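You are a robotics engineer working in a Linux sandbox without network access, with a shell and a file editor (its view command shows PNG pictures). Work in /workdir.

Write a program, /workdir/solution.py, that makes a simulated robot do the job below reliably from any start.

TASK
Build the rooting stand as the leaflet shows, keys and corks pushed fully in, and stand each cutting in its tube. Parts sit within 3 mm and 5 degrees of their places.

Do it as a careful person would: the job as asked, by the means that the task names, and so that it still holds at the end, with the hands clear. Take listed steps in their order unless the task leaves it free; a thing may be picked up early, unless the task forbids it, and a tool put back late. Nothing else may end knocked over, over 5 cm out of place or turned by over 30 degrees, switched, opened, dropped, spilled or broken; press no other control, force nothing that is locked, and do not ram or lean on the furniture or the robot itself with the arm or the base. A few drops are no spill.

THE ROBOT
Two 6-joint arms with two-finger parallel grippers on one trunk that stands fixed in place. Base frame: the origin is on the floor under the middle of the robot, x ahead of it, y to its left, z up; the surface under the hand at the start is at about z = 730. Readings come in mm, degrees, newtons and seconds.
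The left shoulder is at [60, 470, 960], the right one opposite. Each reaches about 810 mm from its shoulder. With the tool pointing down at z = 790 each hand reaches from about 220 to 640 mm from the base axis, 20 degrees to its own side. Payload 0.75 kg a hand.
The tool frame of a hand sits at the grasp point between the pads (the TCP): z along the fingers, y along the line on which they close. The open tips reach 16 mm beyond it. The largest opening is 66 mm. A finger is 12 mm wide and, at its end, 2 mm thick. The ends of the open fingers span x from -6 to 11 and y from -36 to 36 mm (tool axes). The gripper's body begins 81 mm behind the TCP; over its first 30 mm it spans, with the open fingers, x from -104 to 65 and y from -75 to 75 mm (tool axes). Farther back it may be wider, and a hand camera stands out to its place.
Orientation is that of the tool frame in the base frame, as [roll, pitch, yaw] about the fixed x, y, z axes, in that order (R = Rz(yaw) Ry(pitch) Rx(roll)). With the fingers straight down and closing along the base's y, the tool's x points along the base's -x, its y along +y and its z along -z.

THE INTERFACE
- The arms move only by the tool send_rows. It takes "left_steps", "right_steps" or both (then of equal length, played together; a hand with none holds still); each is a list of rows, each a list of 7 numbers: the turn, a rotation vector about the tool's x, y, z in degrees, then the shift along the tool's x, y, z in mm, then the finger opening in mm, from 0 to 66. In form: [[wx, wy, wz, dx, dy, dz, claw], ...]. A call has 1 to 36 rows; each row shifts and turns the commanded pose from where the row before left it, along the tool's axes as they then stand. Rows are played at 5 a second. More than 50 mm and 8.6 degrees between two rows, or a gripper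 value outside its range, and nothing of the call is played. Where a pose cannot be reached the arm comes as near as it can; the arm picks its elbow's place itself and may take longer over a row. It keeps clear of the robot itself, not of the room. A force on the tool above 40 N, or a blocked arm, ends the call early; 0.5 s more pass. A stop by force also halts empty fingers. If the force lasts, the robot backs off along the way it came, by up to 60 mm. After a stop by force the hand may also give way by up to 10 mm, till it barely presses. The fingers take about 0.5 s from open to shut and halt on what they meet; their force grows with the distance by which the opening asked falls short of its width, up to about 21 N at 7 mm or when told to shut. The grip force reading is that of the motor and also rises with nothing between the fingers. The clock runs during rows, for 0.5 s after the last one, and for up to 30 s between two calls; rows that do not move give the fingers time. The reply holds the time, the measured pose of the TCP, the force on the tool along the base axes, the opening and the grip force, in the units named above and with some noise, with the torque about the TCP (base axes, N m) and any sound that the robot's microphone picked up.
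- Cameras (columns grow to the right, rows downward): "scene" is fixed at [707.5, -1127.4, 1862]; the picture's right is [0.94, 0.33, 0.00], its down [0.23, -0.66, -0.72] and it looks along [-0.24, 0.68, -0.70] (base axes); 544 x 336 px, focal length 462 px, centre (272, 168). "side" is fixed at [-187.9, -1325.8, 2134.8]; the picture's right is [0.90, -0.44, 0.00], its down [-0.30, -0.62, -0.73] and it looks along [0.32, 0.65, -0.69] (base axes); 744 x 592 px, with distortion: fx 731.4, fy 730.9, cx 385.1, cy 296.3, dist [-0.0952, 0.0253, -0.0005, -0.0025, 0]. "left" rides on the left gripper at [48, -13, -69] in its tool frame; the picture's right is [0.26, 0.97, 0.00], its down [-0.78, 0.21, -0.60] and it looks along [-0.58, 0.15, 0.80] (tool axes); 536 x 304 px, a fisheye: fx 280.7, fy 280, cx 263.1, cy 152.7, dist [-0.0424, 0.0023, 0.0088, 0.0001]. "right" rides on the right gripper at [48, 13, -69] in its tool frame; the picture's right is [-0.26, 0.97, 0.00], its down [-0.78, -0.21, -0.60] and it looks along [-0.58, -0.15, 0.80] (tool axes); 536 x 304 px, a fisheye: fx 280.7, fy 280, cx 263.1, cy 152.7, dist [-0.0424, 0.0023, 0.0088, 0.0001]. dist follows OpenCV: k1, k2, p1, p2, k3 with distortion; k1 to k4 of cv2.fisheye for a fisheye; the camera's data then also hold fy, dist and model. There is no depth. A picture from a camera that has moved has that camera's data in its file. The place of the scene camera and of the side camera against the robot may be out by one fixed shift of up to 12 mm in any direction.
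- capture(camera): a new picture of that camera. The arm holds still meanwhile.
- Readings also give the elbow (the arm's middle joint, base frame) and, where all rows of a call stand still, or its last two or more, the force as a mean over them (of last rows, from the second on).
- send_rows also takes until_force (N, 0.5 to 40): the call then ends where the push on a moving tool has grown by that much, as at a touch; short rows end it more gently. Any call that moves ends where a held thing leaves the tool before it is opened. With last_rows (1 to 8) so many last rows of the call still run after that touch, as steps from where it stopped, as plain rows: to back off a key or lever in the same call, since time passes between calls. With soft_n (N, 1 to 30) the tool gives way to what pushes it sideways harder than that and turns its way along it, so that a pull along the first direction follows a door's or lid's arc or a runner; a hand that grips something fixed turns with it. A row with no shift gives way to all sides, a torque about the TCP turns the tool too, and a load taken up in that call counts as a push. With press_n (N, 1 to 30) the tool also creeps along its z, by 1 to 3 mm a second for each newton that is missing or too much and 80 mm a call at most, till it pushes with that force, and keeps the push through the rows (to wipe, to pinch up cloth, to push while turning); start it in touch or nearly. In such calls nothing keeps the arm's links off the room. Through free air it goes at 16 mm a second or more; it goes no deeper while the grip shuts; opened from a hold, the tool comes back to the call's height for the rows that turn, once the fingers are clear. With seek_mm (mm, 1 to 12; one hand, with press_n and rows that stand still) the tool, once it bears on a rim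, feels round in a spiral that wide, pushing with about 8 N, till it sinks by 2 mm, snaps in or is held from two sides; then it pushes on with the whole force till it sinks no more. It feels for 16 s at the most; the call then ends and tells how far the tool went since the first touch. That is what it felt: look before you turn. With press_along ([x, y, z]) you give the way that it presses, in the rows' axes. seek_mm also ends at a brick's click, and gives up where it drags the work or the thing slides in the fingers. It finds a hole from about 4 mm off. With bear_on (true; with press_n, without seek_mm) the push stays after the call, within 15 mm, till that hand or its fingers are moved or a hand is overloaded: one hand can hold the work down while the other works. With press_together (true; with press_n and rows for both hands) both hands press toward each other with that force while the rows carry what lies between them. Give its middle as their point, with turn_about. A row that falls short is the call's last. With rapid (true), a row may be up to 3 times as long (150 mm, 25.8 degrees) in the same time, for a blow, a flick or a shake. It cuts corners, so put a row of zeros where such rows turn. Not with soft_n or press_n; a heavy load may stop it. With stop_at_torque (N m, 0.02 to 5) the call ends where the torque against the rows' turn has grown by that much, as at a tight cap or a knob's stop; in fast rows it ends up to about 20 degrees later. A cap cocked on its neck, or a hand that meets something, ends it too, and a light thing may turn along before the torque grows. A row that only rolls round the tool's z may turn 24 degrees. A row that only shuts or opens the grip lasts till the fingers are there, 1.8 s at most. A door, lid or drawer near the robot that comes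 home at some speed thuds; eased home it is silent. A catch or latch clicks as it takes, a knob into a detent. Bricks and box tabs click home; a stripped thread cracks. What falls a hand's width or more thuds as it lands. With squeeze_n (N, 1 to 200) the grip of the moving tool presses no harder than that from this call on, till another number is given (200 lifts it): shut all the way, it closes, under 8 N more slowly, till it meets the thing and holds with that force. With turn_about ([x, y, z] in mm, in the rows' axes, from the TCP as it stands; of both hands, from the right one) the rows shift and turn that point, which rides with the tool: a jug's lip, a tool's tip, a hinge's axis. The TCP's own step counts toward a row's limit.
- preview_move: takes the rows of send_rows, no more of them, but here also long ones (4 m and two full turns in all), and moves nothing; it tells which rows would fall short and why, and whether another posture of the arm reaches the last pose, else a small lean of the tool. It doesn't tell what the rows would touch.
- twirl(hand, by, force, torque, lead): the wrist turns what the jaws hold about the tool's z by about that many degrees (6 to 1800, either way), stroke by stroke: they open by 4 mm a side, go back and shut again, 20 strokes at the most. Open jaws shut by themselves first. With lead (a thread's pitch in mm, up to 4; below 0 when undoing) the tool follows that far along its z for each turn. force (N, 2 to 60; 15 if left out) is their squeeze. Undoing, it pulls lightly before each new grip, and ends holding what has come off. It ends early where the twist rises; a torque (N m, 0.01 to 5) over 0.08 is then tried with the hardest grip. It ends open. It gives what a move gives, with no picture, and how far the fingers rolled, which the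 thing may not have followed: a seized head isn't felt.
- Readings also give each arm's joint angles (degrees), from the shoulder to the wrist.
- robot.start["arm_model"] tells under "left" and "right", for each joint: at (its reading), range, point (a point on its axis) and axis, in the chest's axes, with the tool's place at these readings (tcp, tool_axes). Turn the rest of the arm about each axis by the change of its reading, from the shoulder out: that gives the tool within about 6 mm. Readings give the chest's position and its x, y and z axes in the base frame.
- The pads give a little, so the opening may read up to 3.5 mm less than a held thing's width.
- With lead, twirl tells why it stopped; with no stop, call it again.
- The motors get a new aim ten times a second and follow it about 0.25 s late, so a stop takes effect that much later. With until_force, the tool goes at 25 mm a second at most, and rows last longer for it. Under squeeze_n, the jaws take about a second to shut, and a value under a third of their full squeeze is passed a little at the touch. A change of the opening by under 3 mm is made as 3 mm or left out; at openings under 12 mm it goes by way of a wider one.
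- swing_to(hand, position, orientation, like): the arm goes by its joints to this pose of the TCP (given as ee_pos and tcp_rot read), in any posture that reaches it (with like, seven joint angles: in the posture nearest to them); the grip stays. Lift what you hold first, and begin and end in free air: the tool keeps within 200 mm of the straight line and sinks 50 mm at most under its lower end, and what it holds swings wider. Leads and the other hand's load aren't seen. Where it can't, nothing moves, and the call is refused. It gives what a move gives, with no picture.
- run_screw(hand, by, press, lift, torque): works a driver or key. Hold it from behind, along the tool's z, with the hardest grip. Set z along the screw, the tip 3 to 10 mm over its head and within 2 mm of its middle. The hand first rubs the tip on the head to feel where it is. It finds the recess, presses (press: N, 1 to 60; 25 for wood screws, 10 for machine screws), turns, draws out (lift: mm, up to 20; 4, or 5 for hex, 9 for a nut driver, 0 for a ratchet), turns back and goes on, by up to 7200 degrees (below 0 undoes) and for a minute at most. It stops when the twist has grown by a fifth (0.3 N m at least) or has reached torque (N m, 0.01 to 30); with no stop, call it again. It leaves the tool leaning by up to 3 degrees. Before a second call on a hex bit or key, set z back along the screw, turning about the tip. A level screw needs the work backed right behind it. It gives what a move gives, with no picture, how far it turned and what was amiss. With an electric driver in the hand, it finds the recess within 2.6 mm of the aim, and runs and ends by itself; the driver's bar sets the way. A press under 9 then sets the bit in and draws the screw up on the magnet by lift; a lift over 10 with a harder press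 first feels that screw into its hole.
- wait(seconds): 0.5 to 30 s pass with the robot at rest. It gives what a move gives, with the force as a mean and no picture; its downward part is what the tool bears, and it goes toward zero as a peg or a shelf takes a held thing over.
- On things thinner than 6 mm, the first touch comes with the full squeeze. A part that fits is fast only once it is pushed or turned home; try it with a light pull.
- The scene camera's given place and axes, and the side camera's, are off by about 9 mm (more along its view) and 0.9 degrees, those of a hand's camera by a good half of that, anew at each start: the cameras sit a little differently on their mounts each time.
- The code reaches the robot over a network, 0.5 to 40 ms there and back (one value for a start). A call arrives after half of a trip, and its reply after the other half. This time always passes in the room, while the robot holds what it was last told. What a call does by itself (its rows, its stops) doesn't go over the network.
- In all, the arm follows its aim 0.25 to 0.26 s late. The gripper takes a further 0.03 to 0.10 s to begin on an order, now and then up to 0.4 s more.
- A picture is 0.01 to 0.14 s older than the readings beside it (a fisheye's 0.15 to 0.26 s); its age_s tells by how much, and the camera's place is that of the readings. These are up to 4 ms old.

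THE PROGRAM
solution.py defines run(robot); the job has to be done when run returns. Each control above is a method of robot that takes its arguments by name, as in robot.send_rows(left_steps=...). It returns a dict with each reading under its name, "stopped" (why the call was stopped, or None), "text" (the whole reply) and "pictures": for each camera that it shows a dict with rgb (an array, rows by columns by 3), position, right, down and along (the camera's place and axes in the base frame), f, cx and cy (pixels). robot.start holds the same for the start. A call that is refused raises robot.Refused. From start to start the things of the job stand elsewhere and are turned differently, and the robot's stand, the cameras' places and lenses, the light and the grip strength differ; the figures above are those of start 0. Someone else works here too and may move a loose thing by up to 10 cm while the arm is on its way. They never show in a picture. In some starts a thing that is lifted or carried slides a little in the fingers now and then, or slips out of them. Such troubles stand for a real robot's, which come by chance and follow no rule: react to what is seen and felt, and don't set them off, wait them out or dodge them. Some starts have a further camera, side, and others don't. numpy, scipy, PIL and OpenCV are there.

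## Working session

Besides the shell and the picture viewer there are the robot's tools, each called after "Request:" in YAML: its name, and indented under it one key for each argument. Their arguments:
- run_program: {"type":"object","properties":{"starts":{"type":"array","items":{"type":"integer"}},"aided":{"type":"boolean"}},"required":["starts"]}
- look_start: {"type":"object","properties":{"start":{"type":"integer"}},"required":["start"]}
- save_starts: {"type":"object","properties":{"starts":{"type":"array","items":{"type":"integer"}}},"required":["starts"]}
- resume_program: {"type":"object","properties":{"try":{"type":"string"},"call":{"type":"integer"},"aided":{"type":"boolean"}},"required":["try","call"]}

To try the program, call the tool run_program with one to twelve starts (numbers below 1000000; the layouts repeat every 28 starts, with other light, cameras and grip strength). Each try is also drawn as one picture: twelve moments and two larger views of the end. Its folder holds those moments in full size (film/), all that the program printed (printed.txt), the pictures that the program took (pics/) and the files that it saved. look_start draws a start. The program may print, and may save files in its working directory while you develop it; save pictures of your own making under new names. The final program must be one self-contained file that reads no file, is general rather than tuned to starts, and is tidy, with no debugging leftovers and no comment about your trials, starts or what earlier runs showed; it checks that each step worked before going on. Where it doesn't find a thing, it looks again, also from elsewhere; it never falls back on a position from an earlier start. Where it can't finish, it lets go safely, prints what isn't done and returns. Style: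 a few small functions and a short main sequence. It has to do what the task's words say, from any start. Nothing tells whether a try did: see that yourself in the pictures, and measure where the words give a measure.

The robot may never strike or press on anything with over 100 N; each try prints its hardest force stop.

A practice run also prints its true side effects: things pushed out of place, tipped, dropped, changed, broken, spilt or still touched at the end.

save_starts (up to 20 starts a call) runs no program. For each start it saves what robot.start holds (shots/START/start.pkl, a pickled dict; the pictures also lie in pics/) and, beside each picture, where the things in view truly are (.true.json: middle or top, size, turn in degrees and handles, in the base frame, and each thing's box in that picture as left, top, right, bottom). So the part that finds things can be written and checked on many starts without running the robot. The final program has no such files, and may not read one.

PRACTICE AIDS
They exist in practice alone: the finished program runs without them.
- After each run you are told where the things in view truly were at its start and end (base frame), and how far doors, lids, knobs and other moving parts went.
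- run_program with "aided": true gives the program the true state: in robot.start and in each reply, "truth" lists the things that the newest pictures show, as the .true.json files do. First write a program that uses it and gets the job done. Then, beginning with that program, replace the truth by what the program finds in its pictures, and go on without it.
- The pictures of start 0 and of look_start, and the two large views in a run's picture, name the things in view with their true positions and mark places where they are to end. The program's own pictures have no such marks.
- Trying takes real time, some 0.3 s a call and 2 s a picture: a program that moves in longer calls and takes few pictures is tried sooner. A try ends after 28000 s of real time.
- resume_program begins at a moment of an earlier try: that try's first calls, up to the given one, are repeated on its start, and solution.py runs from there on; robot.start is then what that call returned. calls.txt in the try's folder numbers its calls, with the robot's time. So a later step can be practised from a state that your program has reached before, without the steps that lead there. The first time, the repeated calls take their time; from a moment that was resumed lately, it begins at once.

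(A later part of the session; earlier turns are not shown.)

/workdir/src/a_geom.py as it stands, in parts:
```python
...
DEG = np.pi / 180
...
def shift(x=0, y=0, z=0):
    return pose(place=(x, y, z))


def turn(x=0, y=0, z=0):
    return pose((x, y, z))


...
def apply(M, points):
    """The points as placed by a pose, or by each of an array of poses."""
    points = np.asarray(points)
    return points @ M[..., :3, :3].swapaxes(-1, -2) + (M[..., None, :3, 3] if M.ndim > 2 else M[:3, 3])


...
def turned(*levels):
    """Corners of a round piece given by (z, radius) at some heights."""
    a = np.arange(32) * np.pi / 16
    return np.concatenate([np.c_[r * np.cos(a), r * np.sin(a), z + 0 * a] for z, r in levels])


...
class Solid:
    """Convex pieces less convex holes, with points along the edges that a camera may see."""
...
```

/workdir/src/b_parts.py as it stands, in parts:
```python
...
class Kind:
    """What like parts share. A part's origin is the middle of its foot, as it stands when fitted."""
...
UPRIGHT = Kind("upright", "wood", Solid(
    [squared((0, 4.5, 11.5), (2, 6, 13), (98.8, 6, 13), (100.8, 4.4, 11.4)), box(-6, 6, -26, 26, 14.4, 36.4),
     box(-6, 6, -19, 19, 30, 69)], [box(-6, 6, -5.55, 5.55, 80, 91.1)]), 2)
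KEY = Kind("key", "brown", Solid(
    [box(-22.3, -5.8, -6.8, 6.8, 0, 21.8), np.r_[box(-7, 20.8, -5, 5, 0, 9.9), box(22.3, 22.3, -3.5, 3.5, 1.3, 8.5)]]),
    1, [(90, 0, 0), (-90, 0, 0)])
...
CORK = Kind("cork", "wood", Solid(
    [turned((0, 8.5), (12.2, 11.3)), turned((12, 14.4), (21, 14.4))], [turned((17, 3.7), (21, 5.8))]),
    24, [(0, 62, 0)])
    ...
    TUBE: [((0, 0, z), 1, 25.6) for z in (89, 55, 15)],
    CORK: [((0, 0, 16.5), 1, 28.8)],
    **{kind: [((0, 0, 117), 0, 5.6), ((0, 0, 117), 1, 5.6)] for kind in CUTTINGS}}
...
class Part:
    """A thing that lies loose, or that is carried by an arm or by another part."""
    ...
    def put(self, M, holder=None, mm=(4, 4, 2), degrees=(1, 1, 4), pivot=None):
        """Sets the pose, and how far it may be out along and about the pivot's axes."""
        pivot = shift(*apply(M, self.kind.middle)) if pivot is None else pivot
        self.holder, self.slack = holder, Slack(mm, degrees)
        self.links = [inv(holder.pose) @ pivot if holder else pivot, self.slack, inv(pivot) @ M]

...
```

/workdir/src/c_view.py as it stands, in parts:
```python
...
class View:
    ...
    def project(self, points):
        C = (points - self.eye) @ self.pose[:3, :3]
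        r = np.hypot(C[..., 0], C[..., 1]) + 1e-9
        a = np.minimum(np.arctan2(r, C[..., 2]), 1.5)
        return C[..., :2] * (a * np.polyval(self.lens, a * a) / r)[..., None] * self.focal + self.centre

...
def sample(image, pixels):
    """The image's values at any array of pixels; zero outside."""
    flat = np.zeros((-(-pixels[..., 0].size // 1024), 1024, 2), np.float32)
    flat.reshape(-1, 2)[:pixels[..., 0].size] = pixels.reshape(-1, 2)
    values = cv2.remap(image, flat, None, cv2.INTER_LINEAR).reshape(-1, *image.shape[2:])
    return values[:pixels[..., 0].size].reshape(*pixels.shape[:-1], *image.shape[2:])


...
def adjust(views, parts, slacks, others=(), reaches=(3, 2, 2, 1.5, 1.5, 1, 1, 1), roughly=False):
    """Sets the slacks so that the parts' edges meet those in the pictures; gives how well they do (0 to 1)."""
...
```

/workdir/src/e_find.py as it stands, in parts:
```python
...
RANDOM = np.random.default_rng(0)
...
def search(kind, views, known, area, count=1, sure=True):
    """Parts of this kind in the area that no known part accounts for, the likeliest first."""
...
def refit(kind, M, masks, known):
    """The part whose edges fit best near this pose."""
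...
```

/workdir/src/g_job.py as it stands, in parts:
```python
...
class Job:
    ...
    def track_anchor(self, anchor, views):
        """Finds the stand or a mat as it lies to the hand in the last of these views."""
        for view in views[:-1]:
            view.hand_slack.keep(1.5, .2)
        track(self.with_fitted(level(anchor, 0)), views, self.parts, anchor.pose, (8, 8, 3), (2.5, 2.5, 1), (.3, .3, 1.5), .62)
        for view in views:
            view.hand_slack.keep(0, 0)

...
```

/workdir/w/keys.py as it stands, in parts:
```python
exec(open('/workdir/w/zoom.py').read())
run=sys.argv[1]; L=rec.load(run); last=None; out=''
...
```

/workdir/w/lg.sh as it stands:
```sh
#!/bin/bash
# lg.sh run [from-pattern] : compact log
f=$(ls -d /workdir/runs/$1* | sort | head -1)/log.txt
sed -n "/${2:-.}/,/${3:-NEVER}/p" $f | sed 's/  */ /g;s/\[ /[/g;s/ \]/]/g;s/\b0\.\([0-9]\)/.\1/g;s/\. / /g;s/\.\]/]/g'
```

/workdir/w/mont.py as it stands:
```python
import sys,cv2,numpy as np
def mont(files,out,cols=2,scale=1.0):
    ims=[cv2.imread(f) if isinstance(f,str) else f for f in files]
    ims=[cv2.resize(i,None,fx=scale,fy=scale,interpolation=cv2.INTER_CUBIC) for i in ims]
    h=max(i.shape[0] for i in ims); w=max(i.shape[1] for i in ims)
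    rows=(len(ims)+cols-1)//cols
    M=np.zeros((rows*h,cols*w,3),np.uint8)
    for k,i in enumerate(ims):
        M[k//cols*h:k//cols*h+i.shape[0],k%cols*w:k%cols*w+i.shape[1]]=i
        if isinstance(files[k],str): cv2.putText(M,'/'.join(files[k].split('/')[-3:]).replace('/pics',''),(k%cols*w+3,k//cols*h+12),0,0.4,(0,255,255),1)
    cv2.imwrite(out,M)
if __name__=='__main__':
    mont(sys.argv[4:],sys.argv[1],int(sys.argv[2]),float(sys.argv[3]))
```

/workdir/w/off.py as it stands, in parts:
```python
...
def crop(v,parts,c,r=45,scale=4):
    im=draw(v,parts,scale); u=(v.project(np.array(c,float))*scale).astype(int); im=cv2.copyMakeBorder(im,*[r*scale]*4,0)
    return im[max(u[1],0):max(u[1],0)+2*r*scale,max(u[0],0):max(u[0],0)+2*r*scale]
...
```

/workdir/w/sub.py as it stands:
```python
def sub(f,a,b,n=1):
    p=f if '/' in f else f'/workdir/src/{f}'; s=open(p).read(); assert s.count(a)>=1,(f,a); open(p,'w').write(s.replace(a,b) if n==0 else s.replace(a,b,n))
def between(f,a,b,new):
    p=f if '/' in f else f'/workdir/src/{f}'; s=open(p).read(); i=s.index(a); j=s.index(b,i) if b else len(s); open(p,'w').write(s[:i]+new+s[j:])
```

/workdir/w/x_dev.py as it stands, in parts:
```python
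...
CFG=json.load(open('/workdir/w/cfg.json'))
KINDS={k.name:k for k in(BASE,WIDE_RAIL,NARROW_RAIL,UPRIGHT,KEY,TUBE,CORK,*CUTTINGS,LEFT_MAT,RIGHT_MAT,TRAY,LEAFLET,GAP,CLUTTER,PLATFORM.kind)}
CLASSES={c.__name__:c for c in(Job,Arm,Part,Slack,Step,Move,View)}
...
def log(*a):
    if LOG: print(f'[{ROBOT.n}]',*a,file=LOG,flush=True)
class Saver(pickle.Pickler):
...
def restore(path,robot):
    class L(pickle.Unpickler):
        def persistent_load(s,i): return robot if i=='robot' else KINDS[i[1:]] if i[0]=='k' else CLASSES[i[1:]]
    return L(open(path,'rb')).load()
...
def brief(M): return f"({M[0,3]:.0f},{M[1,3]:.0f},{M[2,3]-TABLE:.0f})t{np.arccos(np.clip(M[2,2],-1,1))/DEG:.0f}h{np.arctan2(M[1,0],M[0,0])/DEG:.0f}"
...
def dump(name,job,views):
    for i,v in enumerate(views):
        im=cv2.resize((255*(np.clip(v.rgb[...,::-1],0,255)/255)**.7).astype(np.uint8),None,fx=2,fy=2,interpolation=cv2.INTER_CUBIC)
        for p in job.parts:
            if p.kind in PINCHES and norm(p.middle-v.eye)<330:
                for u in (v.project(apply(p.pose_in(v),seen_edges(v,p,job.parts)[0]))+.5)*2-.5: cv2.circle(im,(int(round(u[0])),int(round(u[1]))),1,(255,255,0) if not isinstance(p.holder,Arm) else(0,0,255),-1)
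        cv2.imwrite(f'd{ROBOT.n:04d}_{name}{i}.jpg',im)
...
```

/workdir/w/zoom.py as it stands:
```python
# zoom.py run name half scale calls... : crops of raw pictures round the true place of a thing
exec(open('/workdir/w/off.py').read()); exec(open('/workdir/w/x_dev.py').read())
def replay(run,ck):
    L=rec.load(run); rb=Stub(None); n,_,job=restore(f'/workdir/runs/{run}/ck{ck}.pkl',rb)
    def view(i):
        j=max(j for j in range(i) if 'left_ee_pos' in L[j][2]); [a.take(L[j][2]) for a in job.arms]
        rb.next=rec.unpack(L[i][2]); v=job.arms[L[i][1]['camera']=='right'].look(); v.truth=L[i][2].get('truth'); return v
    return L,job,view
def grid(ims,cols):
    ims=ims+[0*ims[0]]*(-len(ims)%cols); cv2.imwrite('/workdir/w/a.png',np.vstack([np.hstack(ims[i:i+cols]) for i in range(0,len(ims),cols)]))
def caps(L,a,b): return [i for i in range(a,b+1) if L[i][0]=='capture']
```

View /workdir/w/a.png

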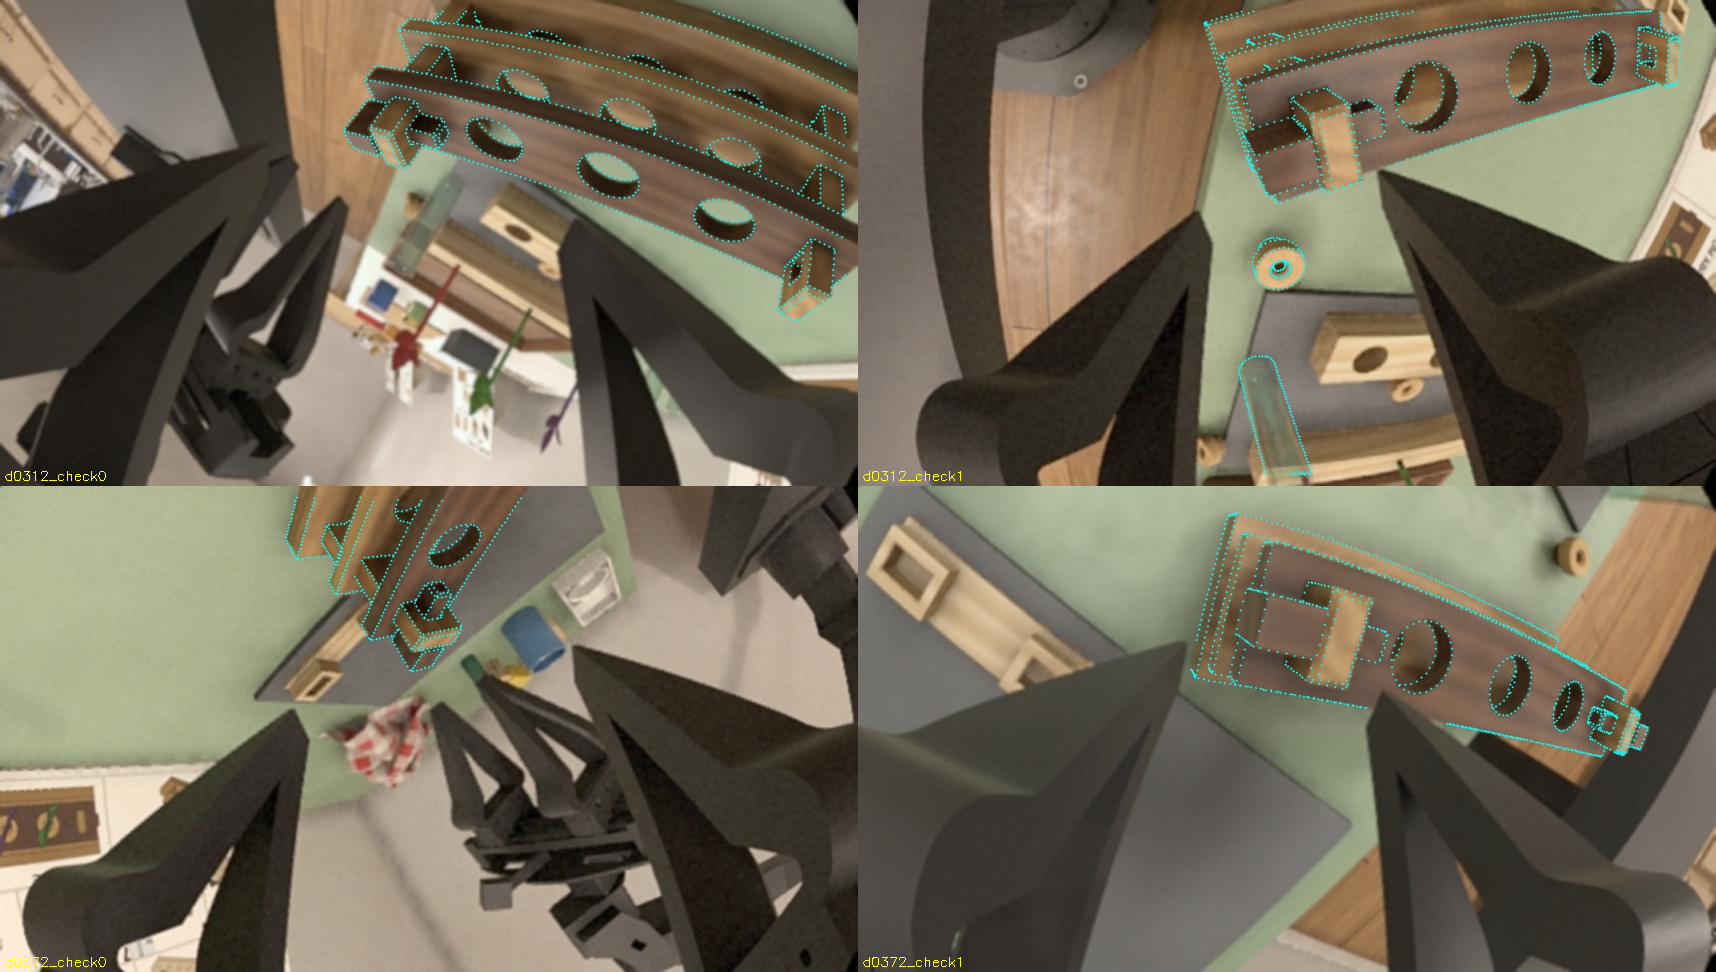

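View /workdir/runs/014_start11/film.png

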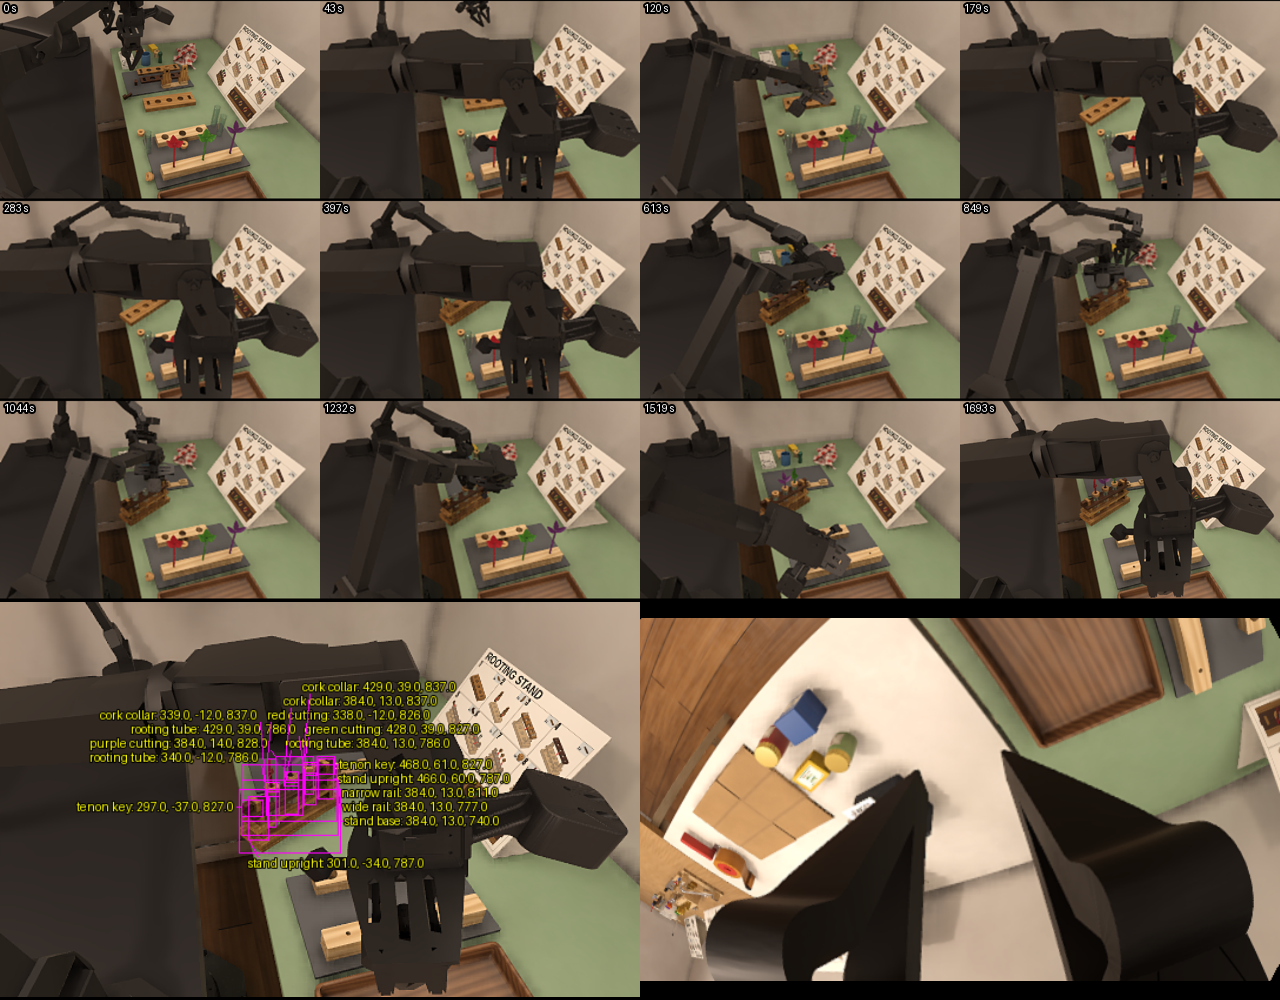

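```bash
cd /workdir; cat w/off.py | head -60; cat w/rec.py; ls runs/014_start11/*loc* | tail -22 | xargs -n1 basename | tr '\n' ' '; bash w/lg.sh 014_start11 'stage 11' 'stage 14' | grep -v ' line \| go ' | cut -c1-200
```

```text
# offline helpers
import sys,pickle,time,types,os,glob; sys.path.insert(0,'/workdir/w')
import rec,build
from mont import mont
exec(compile(build.source(),'solution_src','exec'))
np.set_printoptions(precision=2,suppress=True,linewidth=170)
class Stub:
    def __init__(s,start): s.start=start
    def capture(s,camera): return s.next
KN={'stand base':BASE,'wide rail':WIDE_RAIL,'narrow rail':NARROW_RAIL,'stand upright':UPRIGHT,'tenon key':KEY,'rooting tube':TUBE,'cork collar':CORK,**{k.name:k for k in CUTTINGS}}
def survey_run(s): return sorted(glob.glob(f'/workdir/runs/00[789]_start{s}'))[-1].split('/')[-1]
def load_views(run,n=None):
    L=rec.load(run); robot=Stub(rec.unpack(L[0][2])); arms={s:Arm(robot,s) for s in SHOULDERS}; views=[]; truth={}; arms['left'].partner,arms['right'].partner=arms['right'],arms['left']
    for name,kw,r in L[1:]:
        if name=='capture':
            robot.next=rec.unpack(r); views.append(arms[kw['camera']].look()); views[-1].truth=r.get('truth')
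            for t in r.get('truth') or []: truth[(t['name'],tuple(t['centre']))]=t
            if len(views)==n: break
        elif 'left_ee_pos' in r:
            for a in arms.values(): a.take(r)
    return arms,views,list(truth.values())
def truth_part(t):
    k=KN[t['name']]; c=k.middle if k not in CUTTINGS else (k.bulk.low+k.bulk.high)/2
    return Part(k,shift(*t['centre'])@turn(z=t['yaw']*DEG)@shift(*-c))
def draw(v,parts,scale=2,gamma=.7):
    im=cv2.resize((255*(np.clip(v.rgb[...,::-1],0,255)/255)**gamma).astype(np.uint8),None,fx=scale,fy=scale,interpolation=cv2.INTER_CUBIC)
    for p in parts:
        P,_=seen_edges(v,p,parts)
        for u in (v.project(apply(p.pose_in(v),P))+.5)*scale-.5: cv2.circle(im,(int(round(u[0])),int(round(u[1]))),1 if scale>2 else 0,(255,255,0),-1)
    return im
def crop(v,parts,c,r=45,scale=4):
    im=draw(v,parts,scale); u=(v.project(np.array(c,float))*scale).astype(int); im=cv2.copyMakeBorder(im,*[r*scale]*4,0)
    return im[max(u[1],0):max(u[1],0)+2*r*scale,max(u[0],0):max(u[0],0)+2*r*scale]
def ortho(v,M,xr,yr,ppm=5,gamma=.7,tick=10):
    x,y=np.meshgrid(np.arange(*xr,1/ppm),np.arange(yr[1],yr[0],-1/ppm)); uv=v.project(apply(M,np.stack([x,y,0*x],-1).reshape(-1,3))).reshape(*x.shape,2).astype(np.float32)
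    im=cv2.remap((255*(v.rgb[...,::-1]/255)**gamma).astype(np.uint8),uv[...,0],uv[...,1],cv2.INTER_CUBIC)
    for t in range(int(np.ceil(xr[0]/tick))*tick,int(xr[1]),tick):
        X=int((t-xr[0])*ppm); cv2.line(im,(X,0),(X,8),(255,255,0)); cv2.putText(im,str(t),(X-8,18),0,.3,(255,255,0))
    for t in range(int(np.ceil(yr[0]/tick))*tick,int(yr[1]),tick):
        Y=int((yr[1]-t)*ppm); cv2.line(im,(0,Y),(8,Y),(255,255,0)); cv2.putText(im,str(t),(10,Y+3),0,.3,(255,255,0))
    return im
def calvec(a): return np.r_[[s.x.sum()/DEG for s in a.offsets],a.mount[1].x[:3],a.mount[1].x[3:]/DEG]
def calibrated(s):
    arms,views,truth=load_views(survey_run(s)); c=pickle.load(open(f'/workdir/w/cal_{s}.pkl','rb'))
    for h,a in arms.items():
        for x,y in zip((*a.offsets,a.mount[1]),c['cal'][h]): x.x=y
        learn_colours(a,[v for v in views if v.arm is a])
    for v,x in zip(views,c['hs']): v.hand_slack.x=x; v.update(); v.mask_fingers()
    K={k.name:k for k in(*KN.values(),LEFT_MAT,RIGHT_MAT,LEAFLET,TRAY)}; parts=[Part(K[n],M) for n,M in c['parts']]
    b=[p for p in parts if p.kind is BASE][0]; d=b.middle-[t for t in truth if t['name']=='stand base'][0]['centre']
    for t in truth: t['centre']=list(t['centre']+d)
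    return arms,views,truth,parts
import pickle,time,cv2,numpy as np
def pack(r):
    r=dict(r); r['pictures']={k:dict(p,rgb=cv2.imencode('.png',p['rgb'])[1]) for k,p in (r.get('pictures') or {}).items()}; return r
def unpack(r):
    r=dict(r); r['pictures']={k:dict(p,rgb=cv2.imdecode(p['rgb'],1)) for k,p in r['pictures'].items()}; return r
class Rec:
    def __init__(s,robot): s.robot=robot; s.start=robot.start; s.Refused=robot.Refused; s.f=open('rec.pkl','wb'); s.n=0; s.last=robot.start; s.truth={}; s.log('start',{},robot.start)
    def log(s,name,kw,r): pickle.dump((name,kw,pack(r)),s.f); s.f.flush()
    def __getattr__(s,name):
        def call(**kw):
            r=getattr(s.robot,name)(**kw); s.n+=1; s.log(name,kw,r); s.last=r; return r
        return call
def load(run):
    out=[]
    with open(f'/workdir/runs/{run}/rec.pkl','rb') as f:
        while True:
            try: out.append(pickle.load(f))
            except EOFError: return out
d0430_loc2.jpg d0488_loc0.jpg d0488_loc1.jpg d0488_loc2.jpg d0539_loc0.jpg d0539_loc1.jpg d0539_loc2.jpg d0635_loc0.jpg d0635_loc1.jpg d0635_loc2.jpg d0693_loc0.jpg d0693_loc1.jpg d0693_loc2.jpg d0749_loc0.jpg d0749_loc1.jpg d0749_loc2.jpg d0806_loc0.jpg d0806_loc1.jpg d0806_loc2.jpg d0857_loc0.jpg d0857_loc1.jpg d0857_loc2.jpg [531] ==== stage 11 cpu 104
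[533] grip 66 65.9 
[539] search cork ['(332,-131,-1)t0h147 .60+.72']
[539] located cork (332,-131,-1)t0h147
[540] grip 48.8 48.8 
[546] grip 0 27.4 
[546] took cork m0.54 comfort .77 w28.8 lean 20 (335,-129,-1)t0h148
[548] grip 66 65.9 
[553] sight [50.6 -.3 120.4] z[1.5 1] h44.9 m0.58 hand [-1.3 .5 21] base (383,15,-1)t1h30 .73 TRUE llar[52 1 130]t0 
[561] grip 66 65.9 
[563] sight [52.9 2.9 106.9] z[1.5 1.4] h45.2 m0.59 hand [-2.4 -.1 21.2] base (383,15,-1)t0h30 .71 TRUE llar[55 3 117]t2 
[573] grip 66 65.9 
[578] sight [54.6 1.1 107.2] z[-.2 1] h44.9 m0.60 hand [-2.5 .2 21] base (382,15,-1)t0h30 .73 TRUE llar[56 1 117]t4 
[586] grip 66 65.9 
[588] sight [52.3 -.3 98.5] z[.8 1.1] h45.0 m0.60 hand [-2.7 .2 20.3] base (383,15,-1)t0h30 .76 TRUE llar[54 -0 108]t5 
[594] grip 48.8 49.2 
[595] grip 66 65.9 
[598] checked 3.8 [52.4 -.6 97.8] z[.2 .6] h45.2 m0.64 base .71 TRUE llar[53 0 108]t0 
[599] grip 17 17.0 
[609] pushed (428,41,132)t176h-75 [4.7 -5.5 27.6] 
[612] grip 66 65.9 
[615] checked 2.4 [52.3 -.3 96.4] z[-.5 -1] h0.0 m0.61 base .71 TRUE llar[53 0 107]t0 
[615] ck 12
[615] ==== stage 12 cpu 119
[616] grip 66 65.9 
[622] search cork []
[623] grip 66 65.9 
[629] search cork ['(336,-324,7)t63h157 .68+.65']
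[629] grip 66 65.9 
[635] search cork ['(335,-323,7)t61h-162 .58+.79']
[635] located cork (335,-323,7)t61h-162
[636] grip 48.8 48.8 
[645] grip 0 27.8 
[645] took cork m0.56 comfort .30 w28.8 lean 40 (335,-323,6)t60h-137
[648] grip 66 65.9 
[653] sight [-3 -.6 122.4] z[7.3 -3.9] h-30.2 m0.61 hand [-7.4 .5 12.5] base (381,15,-0)t1h30 .71 TRUE llar[-1 -0 131]t5 
[658] grip 66 65.9 
[660] sight [.8 1.5 99] z[2.9 -1.1] h-29.9 m0.50 hand [-8.3 .8 12.5] base (381,15,-1)t1h30 .69 TRUE llar[2 2 108]t5 
[665] grip 48.8 48.8 
[666] grip 66 65.9 
[669] checked 4.1 [.3 .4 98.1] z[1.7 -.9] h-29.7 m0.63 base .70 TRUE llar[2 1 108]t1 
[670] grip 17 17.0 
[680] pushed (384,11,132)t177h0 [4.7 -5.1 26.9] 
[683] grip 66 65.9 
[686] checked 2.6 [.6 -.3 96.6] z[-1.7 -1.3] h-.3 m0.56 base .73 TRUE llar[1 -0 107]t0 
[686] ck 13
[686] ==== stage 13 cpu 136
[687] grip 66 65.9 
[693] search cork []
[693] located cork (471,-231,9)t0h56
[694] grip 48.8 48.8 
[703] grip 0 27.4 
[703] took cork m0.61 comfort .39 w28.8 lean 10 (470,-231,8)t0h-94
[706] grip 66 65.9 
[711] sight [-55.6 .9 121.7] z[5.5 .6] h-.3 m0.57 hand [.1 .3 20.9] base (382,15,-1)t0h30 .71 TRUE llar[-53 0 131]t2 
[718] grip 66 65.9 
[720] sight [-51.4 2.3 99.1] z[1.5 .3] h-.1 m0.61 hand [-.7 .1 21.1] base (383,16,-0)t0h30 .69 TRUE llar[-48 2 109]t4 
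[725] grip 48.8 48.5 
[726] grip 66 65.9 
[729] checked 3.9 [-52.8 .1 97.9] z[2.4 -.7] h-.1 m0.63 base .67 TRUE llar[-51 0 108]t0 
[730] grip 17 17.4 
[736] pushed (340,-4,133)t177h15 [.4 .1 27.5] 
[738] grip 66 65.9 
[741] checked 2.5 [-52.4 -.6 96.5] z[.4 1.7] h0.0 m0.63 base .73 TRUE llar[-51 1 107]t0 
[741] ck 14
[741] ==== stage 14 cpu 147
```

```bash
cd /workdir; cat > w/ck1.py <<'E'
exec(open('/workdir/w/zoom.py').read())
sets=[]
for run,ck,groups in(('014_start11',11,[(533,539),(616,622),(629,635),(687,693)]),('014_start20',11,[(524,533)]),('014_start26',11,[(542,550)]),('014_start1',11,[(522,530)])):
    L,job,view=replay(run,ck)
    for a,b in groups:
        vs=[view(i) for i in caps(L,a,b)][:3]
        axis=lambda p:sum(norm(v.project(p)-v.centre) for v in vs)
        t=min((t for v in vs for t in v.truth if t['name']=='cork collar'),key=lambda t:axis(np.array(t['centre'])))
        c=np.array(t['centre']); ps=[]
        for _ in range(3): ps+=search(CORK,vs,[],(c[0]-20,c[0]+20,c[1]-20,c[1]+20),sure=False)
        p=max(ps,key=lambda p:p.match+p.likeness); print(run,len(vs),t['centre'],t['tilt'],t['size'],brief(p.pose),round(p.match,2))
        sets.append((vs,p.pose))
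Saver(open('/workdir/w/corks.pkl','wb')).dump(sets)
grid([crop(v,[],apply(M,CORK.middle),r=40,scale=3) for vs,M in sets for v in vs],7)
E
python3 w/ck1.py
```

```text
014_start11 3 [332.0, -132.0, 740.0] 0 [29.0, 29.0, 21.0] (332,-131,-1)t0h-57 0.59
014_start11 3 [324.0, -324.0, 742.0] 62 [29.0, 29.0, 21.0] (336,-322,7)t62h-163 0.58
014_start11 3 [324.0, -324.0, 742.0] 62 [29.0, 29.0, 21.0] (336,-323,7)t62h168 0.62
014_start11 3 [470.0, -235.0, 748.0] 0 [29.0, 29.0, 21.0] (471,-231,9)t0h-135 0.56
014_start20 3 [262.0, -42.0, 740.0] 0 [29.0, 29.0, 21.0] (261,-40,2)t0h133 0.61
014_start26 3 [552.0, -163.0, 748.0] 0 [29.0, 29.0, 21.0] (549,-165,6)t0h112 0.55
014_start1 3 [578.0, -171.0, 748.0] 0 [29.0, 29.0, 21.0] (575,-172,8)t0h-44 0.56
```

View /workdir/w/a.png

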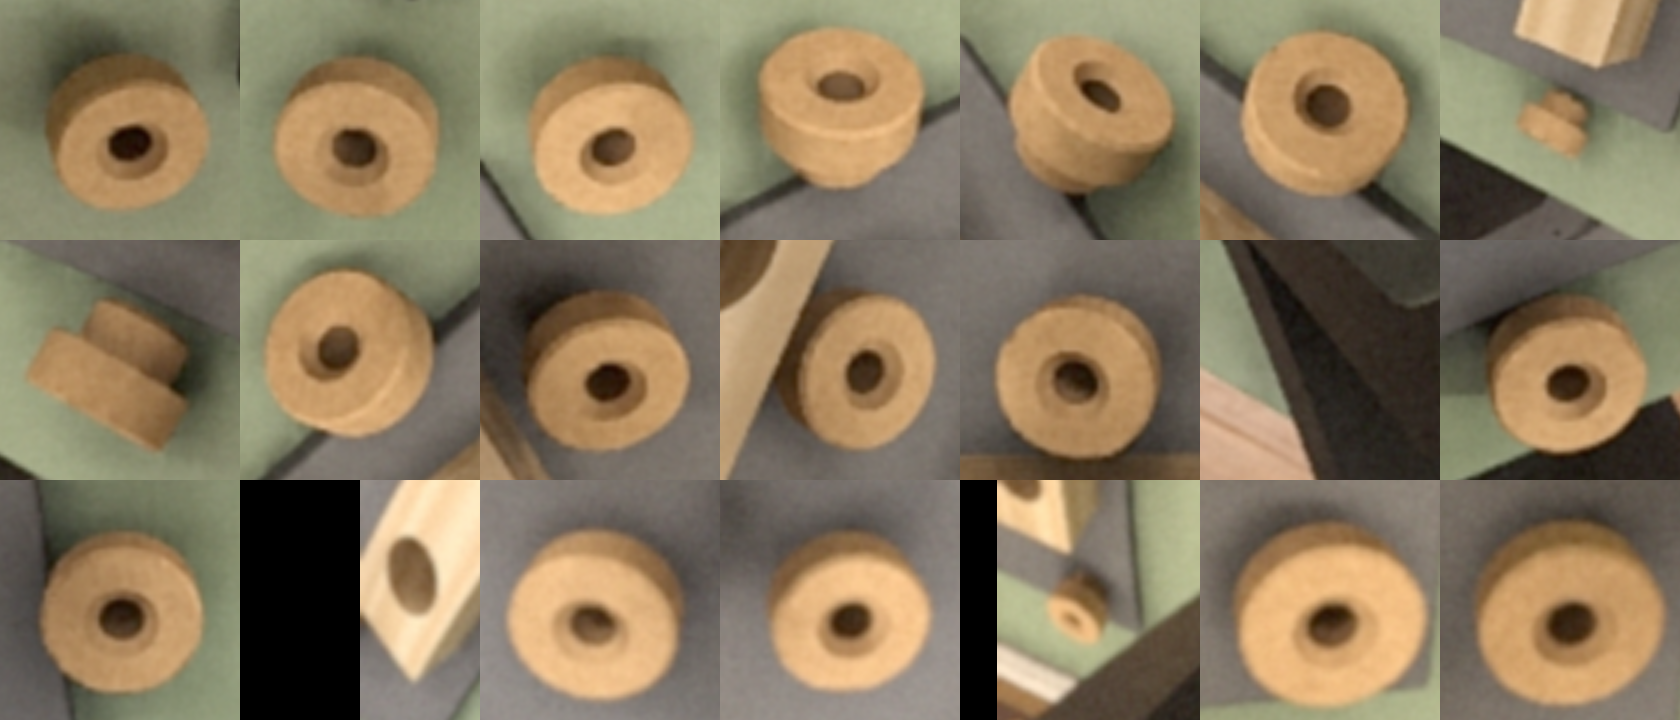

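```bash
cd /workdir; cat > w/ck2.py <<'E'
exec(open('/workdir/w/zoom.py').read())
sets=restore('/workdir/w/corks.pkl',None)
for vs,M in sets:
    for v in vs: v.rgb=v.rgb.astype(np.float32)
sets=[([v for v in vs if sample(v.free,v.project(apply(M,CORK.middle)[None]))[0]],M) for vs,M in sets]
L,job,view=replay('014_start11',11)
for a,b in((549,553),(574,578),(649,653),(707,711)):
    for i in caps(L,a,b)[:-1]:
        v=view(i); t=max((t for t in v.truth if t['name']=='cork collar'),key=lambda t:t['centre'][2])
        best=max((refit(CORK,shift(*np.array(t['centre'])-(0,0,10.5)+RANDOM.normal(size=3)*3)@turn(x=.05),{v:v.free},[]) for _ in range(12)),key=lambda p:p.match)
        sets.append(([v],best.pose))
def kind(p):
    R,hc,r1,r0,c,f1,f0,fd=p
    return Kind('cork','wood',Solid([turned((0,r0-c),(c,r0),(hc+.3,r1)),turned((hc,R),(21,R))],[turned((21-fd,f0),(21,f1))]),24)
def score(p,out=None):
    k=kind(p); tot=[]
    for vs,M in sets:
        q=Part(k,M); q.put(M,mm=3,degrees=5)
        tot.append(adjust(vs,[q],[q.slack,*(v.hand_slack for v in vs[:-1])],[],(2,1.5,1,1,1,.7)))
        if out is not None: out.append((vs,q))
    return np.mean(tot)
p=np.array([14.4,10.5,10.2,10,1.2,6.4,4.,3.5]); best=score(p); print(best)
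for st in(.6,.3,.3):
    for i in range(len(p)):
        for d in(st,-st):
            while True:
                q=p.copy(); q[i]+=d
                if q[4]<.4 or q[7]<1: break
                s=score(q)
                if s<=best: break
                p,best=q,s
    print(p,best,flush=True)
o=[]; score(p,o); grid([crop(v,[q],q.middle,r=40,scale=3) for vs,q in o for v in vs],7)
E
time python3 w/ck2.py
```

```text
Traceback (most recent call last):
  File "/workdir/w/ck2.py", line 2, in <module>
    sets=restore('/workdir/w/corks.pkl',None)
  File "<string>", line 21, in restore
  File "<string>", line 20, in persistent_load
KeyError: 'hand'

real	0m1.767s
user	0m2.133s
sys	0m0.264s
```

```bash
cd /workdir; sed -i 's/GAP,CLUTTER,PLATFORM.kind)}/GAP,CLUTTER,PLATFORM.kind,HAND_BULK,FOREARM)}/' w/x_dev.py; time python3 w/ck2.py
```

```text
0.6805681261800994
[14.4 10.5 10.8  9.4  0.6  6.4  4.   2.3] 0.708400972966462
[14.4 10.5 10.8  9.1  0.6  6.4  4.   2.3] 0.7090448437782226
[14.4 10.5 10.8  9.1  0.6  6.4  4.   2.3] 0.7090448437782226
real	0m20.290s
user	0m20.465s
sys	0m0.491s
```

View /workdir/w/a.png

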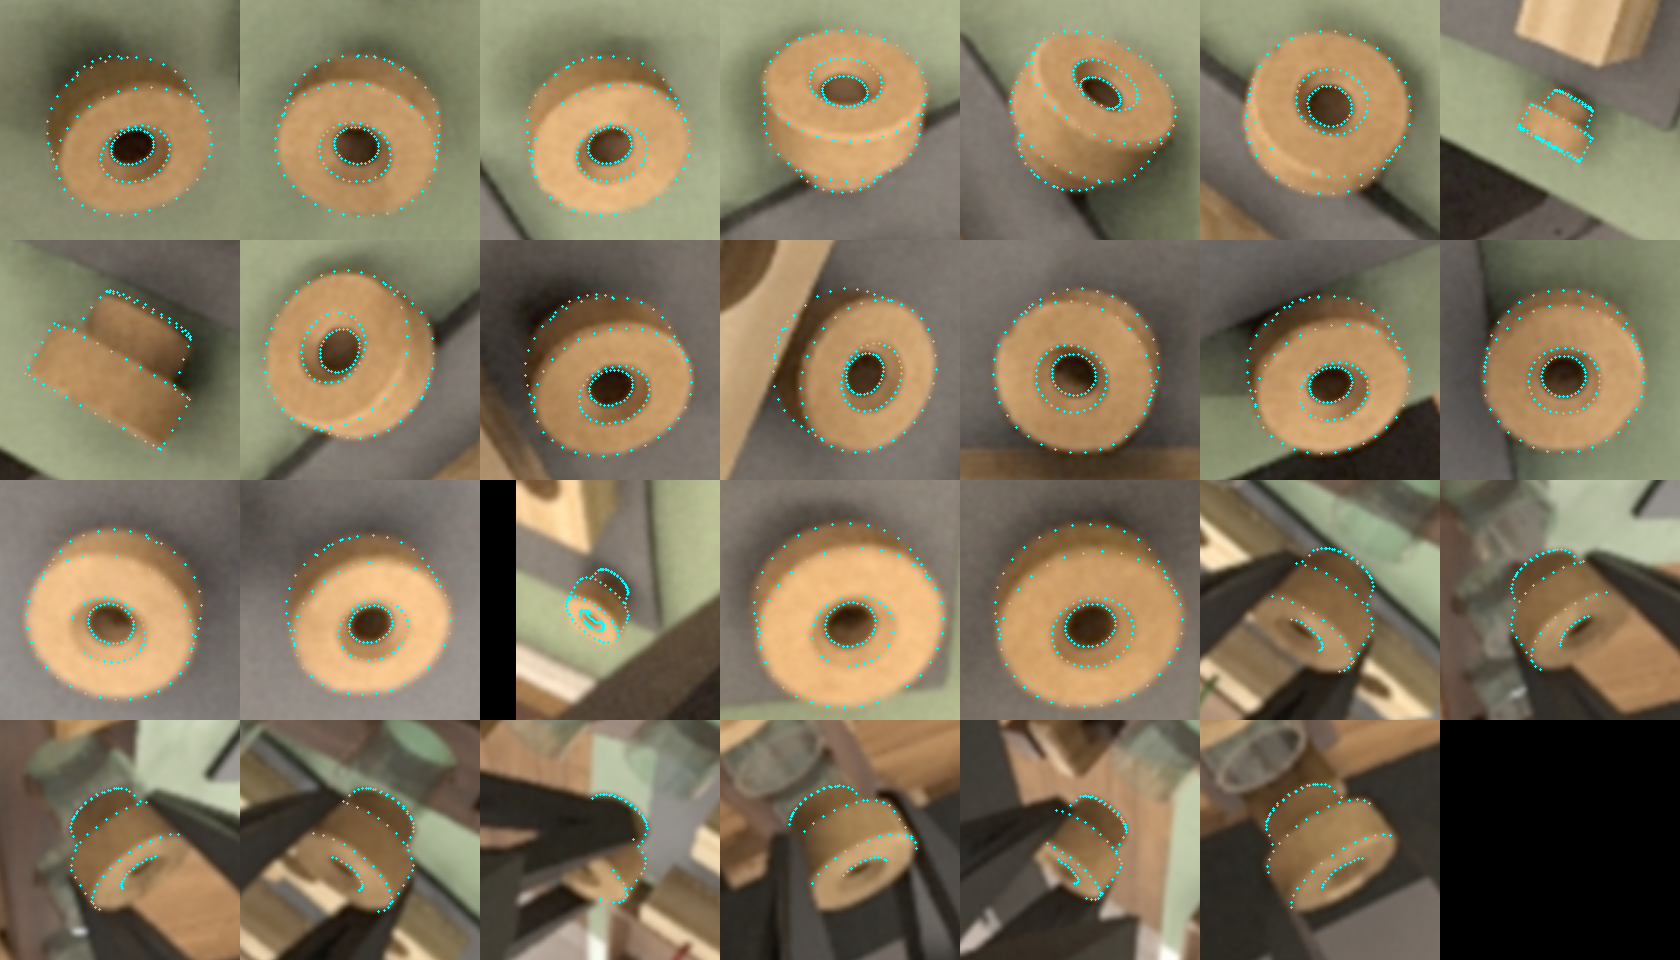

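```bash
cd /workdir; python3 - <<'E'
exec(open('w/sub.py').read())
sub('b_parts.py','[turned((0, 8.5), (12.2, 11.3)), turned((12, 14.4), (21, 14.4))], [turned((17, 3.7), (21, 5.8))]','[turned((0, 8.9), (10.6, 10.8)), turned((10.3, 14.4), (21, 14.4))], [turned((18.6, 4), (21, 6.3))]')
sub('b_parts.py','CORK: [((0, 0, 16.5), 1, 28.8)]','CORK: [((0, 0, 16.5), 1, 28.6)]')
E
cat > w/ky1.py <<'E'
exec(open('/workdir/w/zoom.py').read())
import re
ims=[]
for s in(11,26,1,20,21,5):
    run=f'014_start{s}'; log=open(f'/workdir/runs/{run}/log.txt').read()
    for ck in(7,8):
        m=re.search(rf'\[(\d+)\] ck {ck}\n',log)
        if not m: continue
        n=int(m[1]); L,job,view=replay(run,ck); vs=[view(i) for i in caps(L,n-4,n)][-2:]
        key=[p for p in job.parts if p.kind is KEY and p.holder]; key=min(key,key=lambda p:norm(p.middle-vs[-1].eye))
        up=min([p for p in job.parts if p.kind is UPRIGHT],key=lambda p:norm(p.middle-key.middle))
        job.track_anchor(job.base,vs)
        for p in(key,up): p.put(p.pose,job.base,2,1.5)
        m=adjust(vs,[key,up],[key.slack,up.slack],job.parts,(2,2,1.5,1,1,1,.7,.7,.7))
        D=inv(up.pose)@key.pose; print(s,ck,'key in upright',D[:3,3],'tilt',D[2,:2]/DEG,round(m,2))
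        v=vs[-1]; ims.append(crop(v,[],apply(key.pose,(-5,0,18)),r=45,scale=3))
grid(ims,5)
E
python3 w/ky1.py
```

```text
11 7 key in upright [-1.2  0.1 79.2] tilt [ 0.7 -0.3] 0.73
11 8 key in upright [ 1.2  0.2 79.2] tilt [-1.3 -1.4] 0.73
26 7 key in upright [-1.3 -0.  79.3] tilt [-0.5 -0. ] 0.65
26 8 key in upright [-1.6 -0.1 80.1] tilt [1.9 0.5] 0.61
1 7 key in upright [-1.2  0.6 79.1] tilt [0.7 0.6] 0.68
1 8 key in upright [ 1.   0.3 79.2] tilt [-0.9 -1.7] 0.67
20 7 key in upright [-1.6 -0.  79.4] tilt [-0.3  0.5] 0.68
20 8 key in upright [ 0.3 -0.5 79.3] tilt [ 1.  -0.5] 0.67
21 7 key in upright [-1.  0. 79.] tilt [0.6 0.2] 0.73
5 7 key in upright [-0.7  0.3 78.9] tilt [1.6 0.8] 0.74
```

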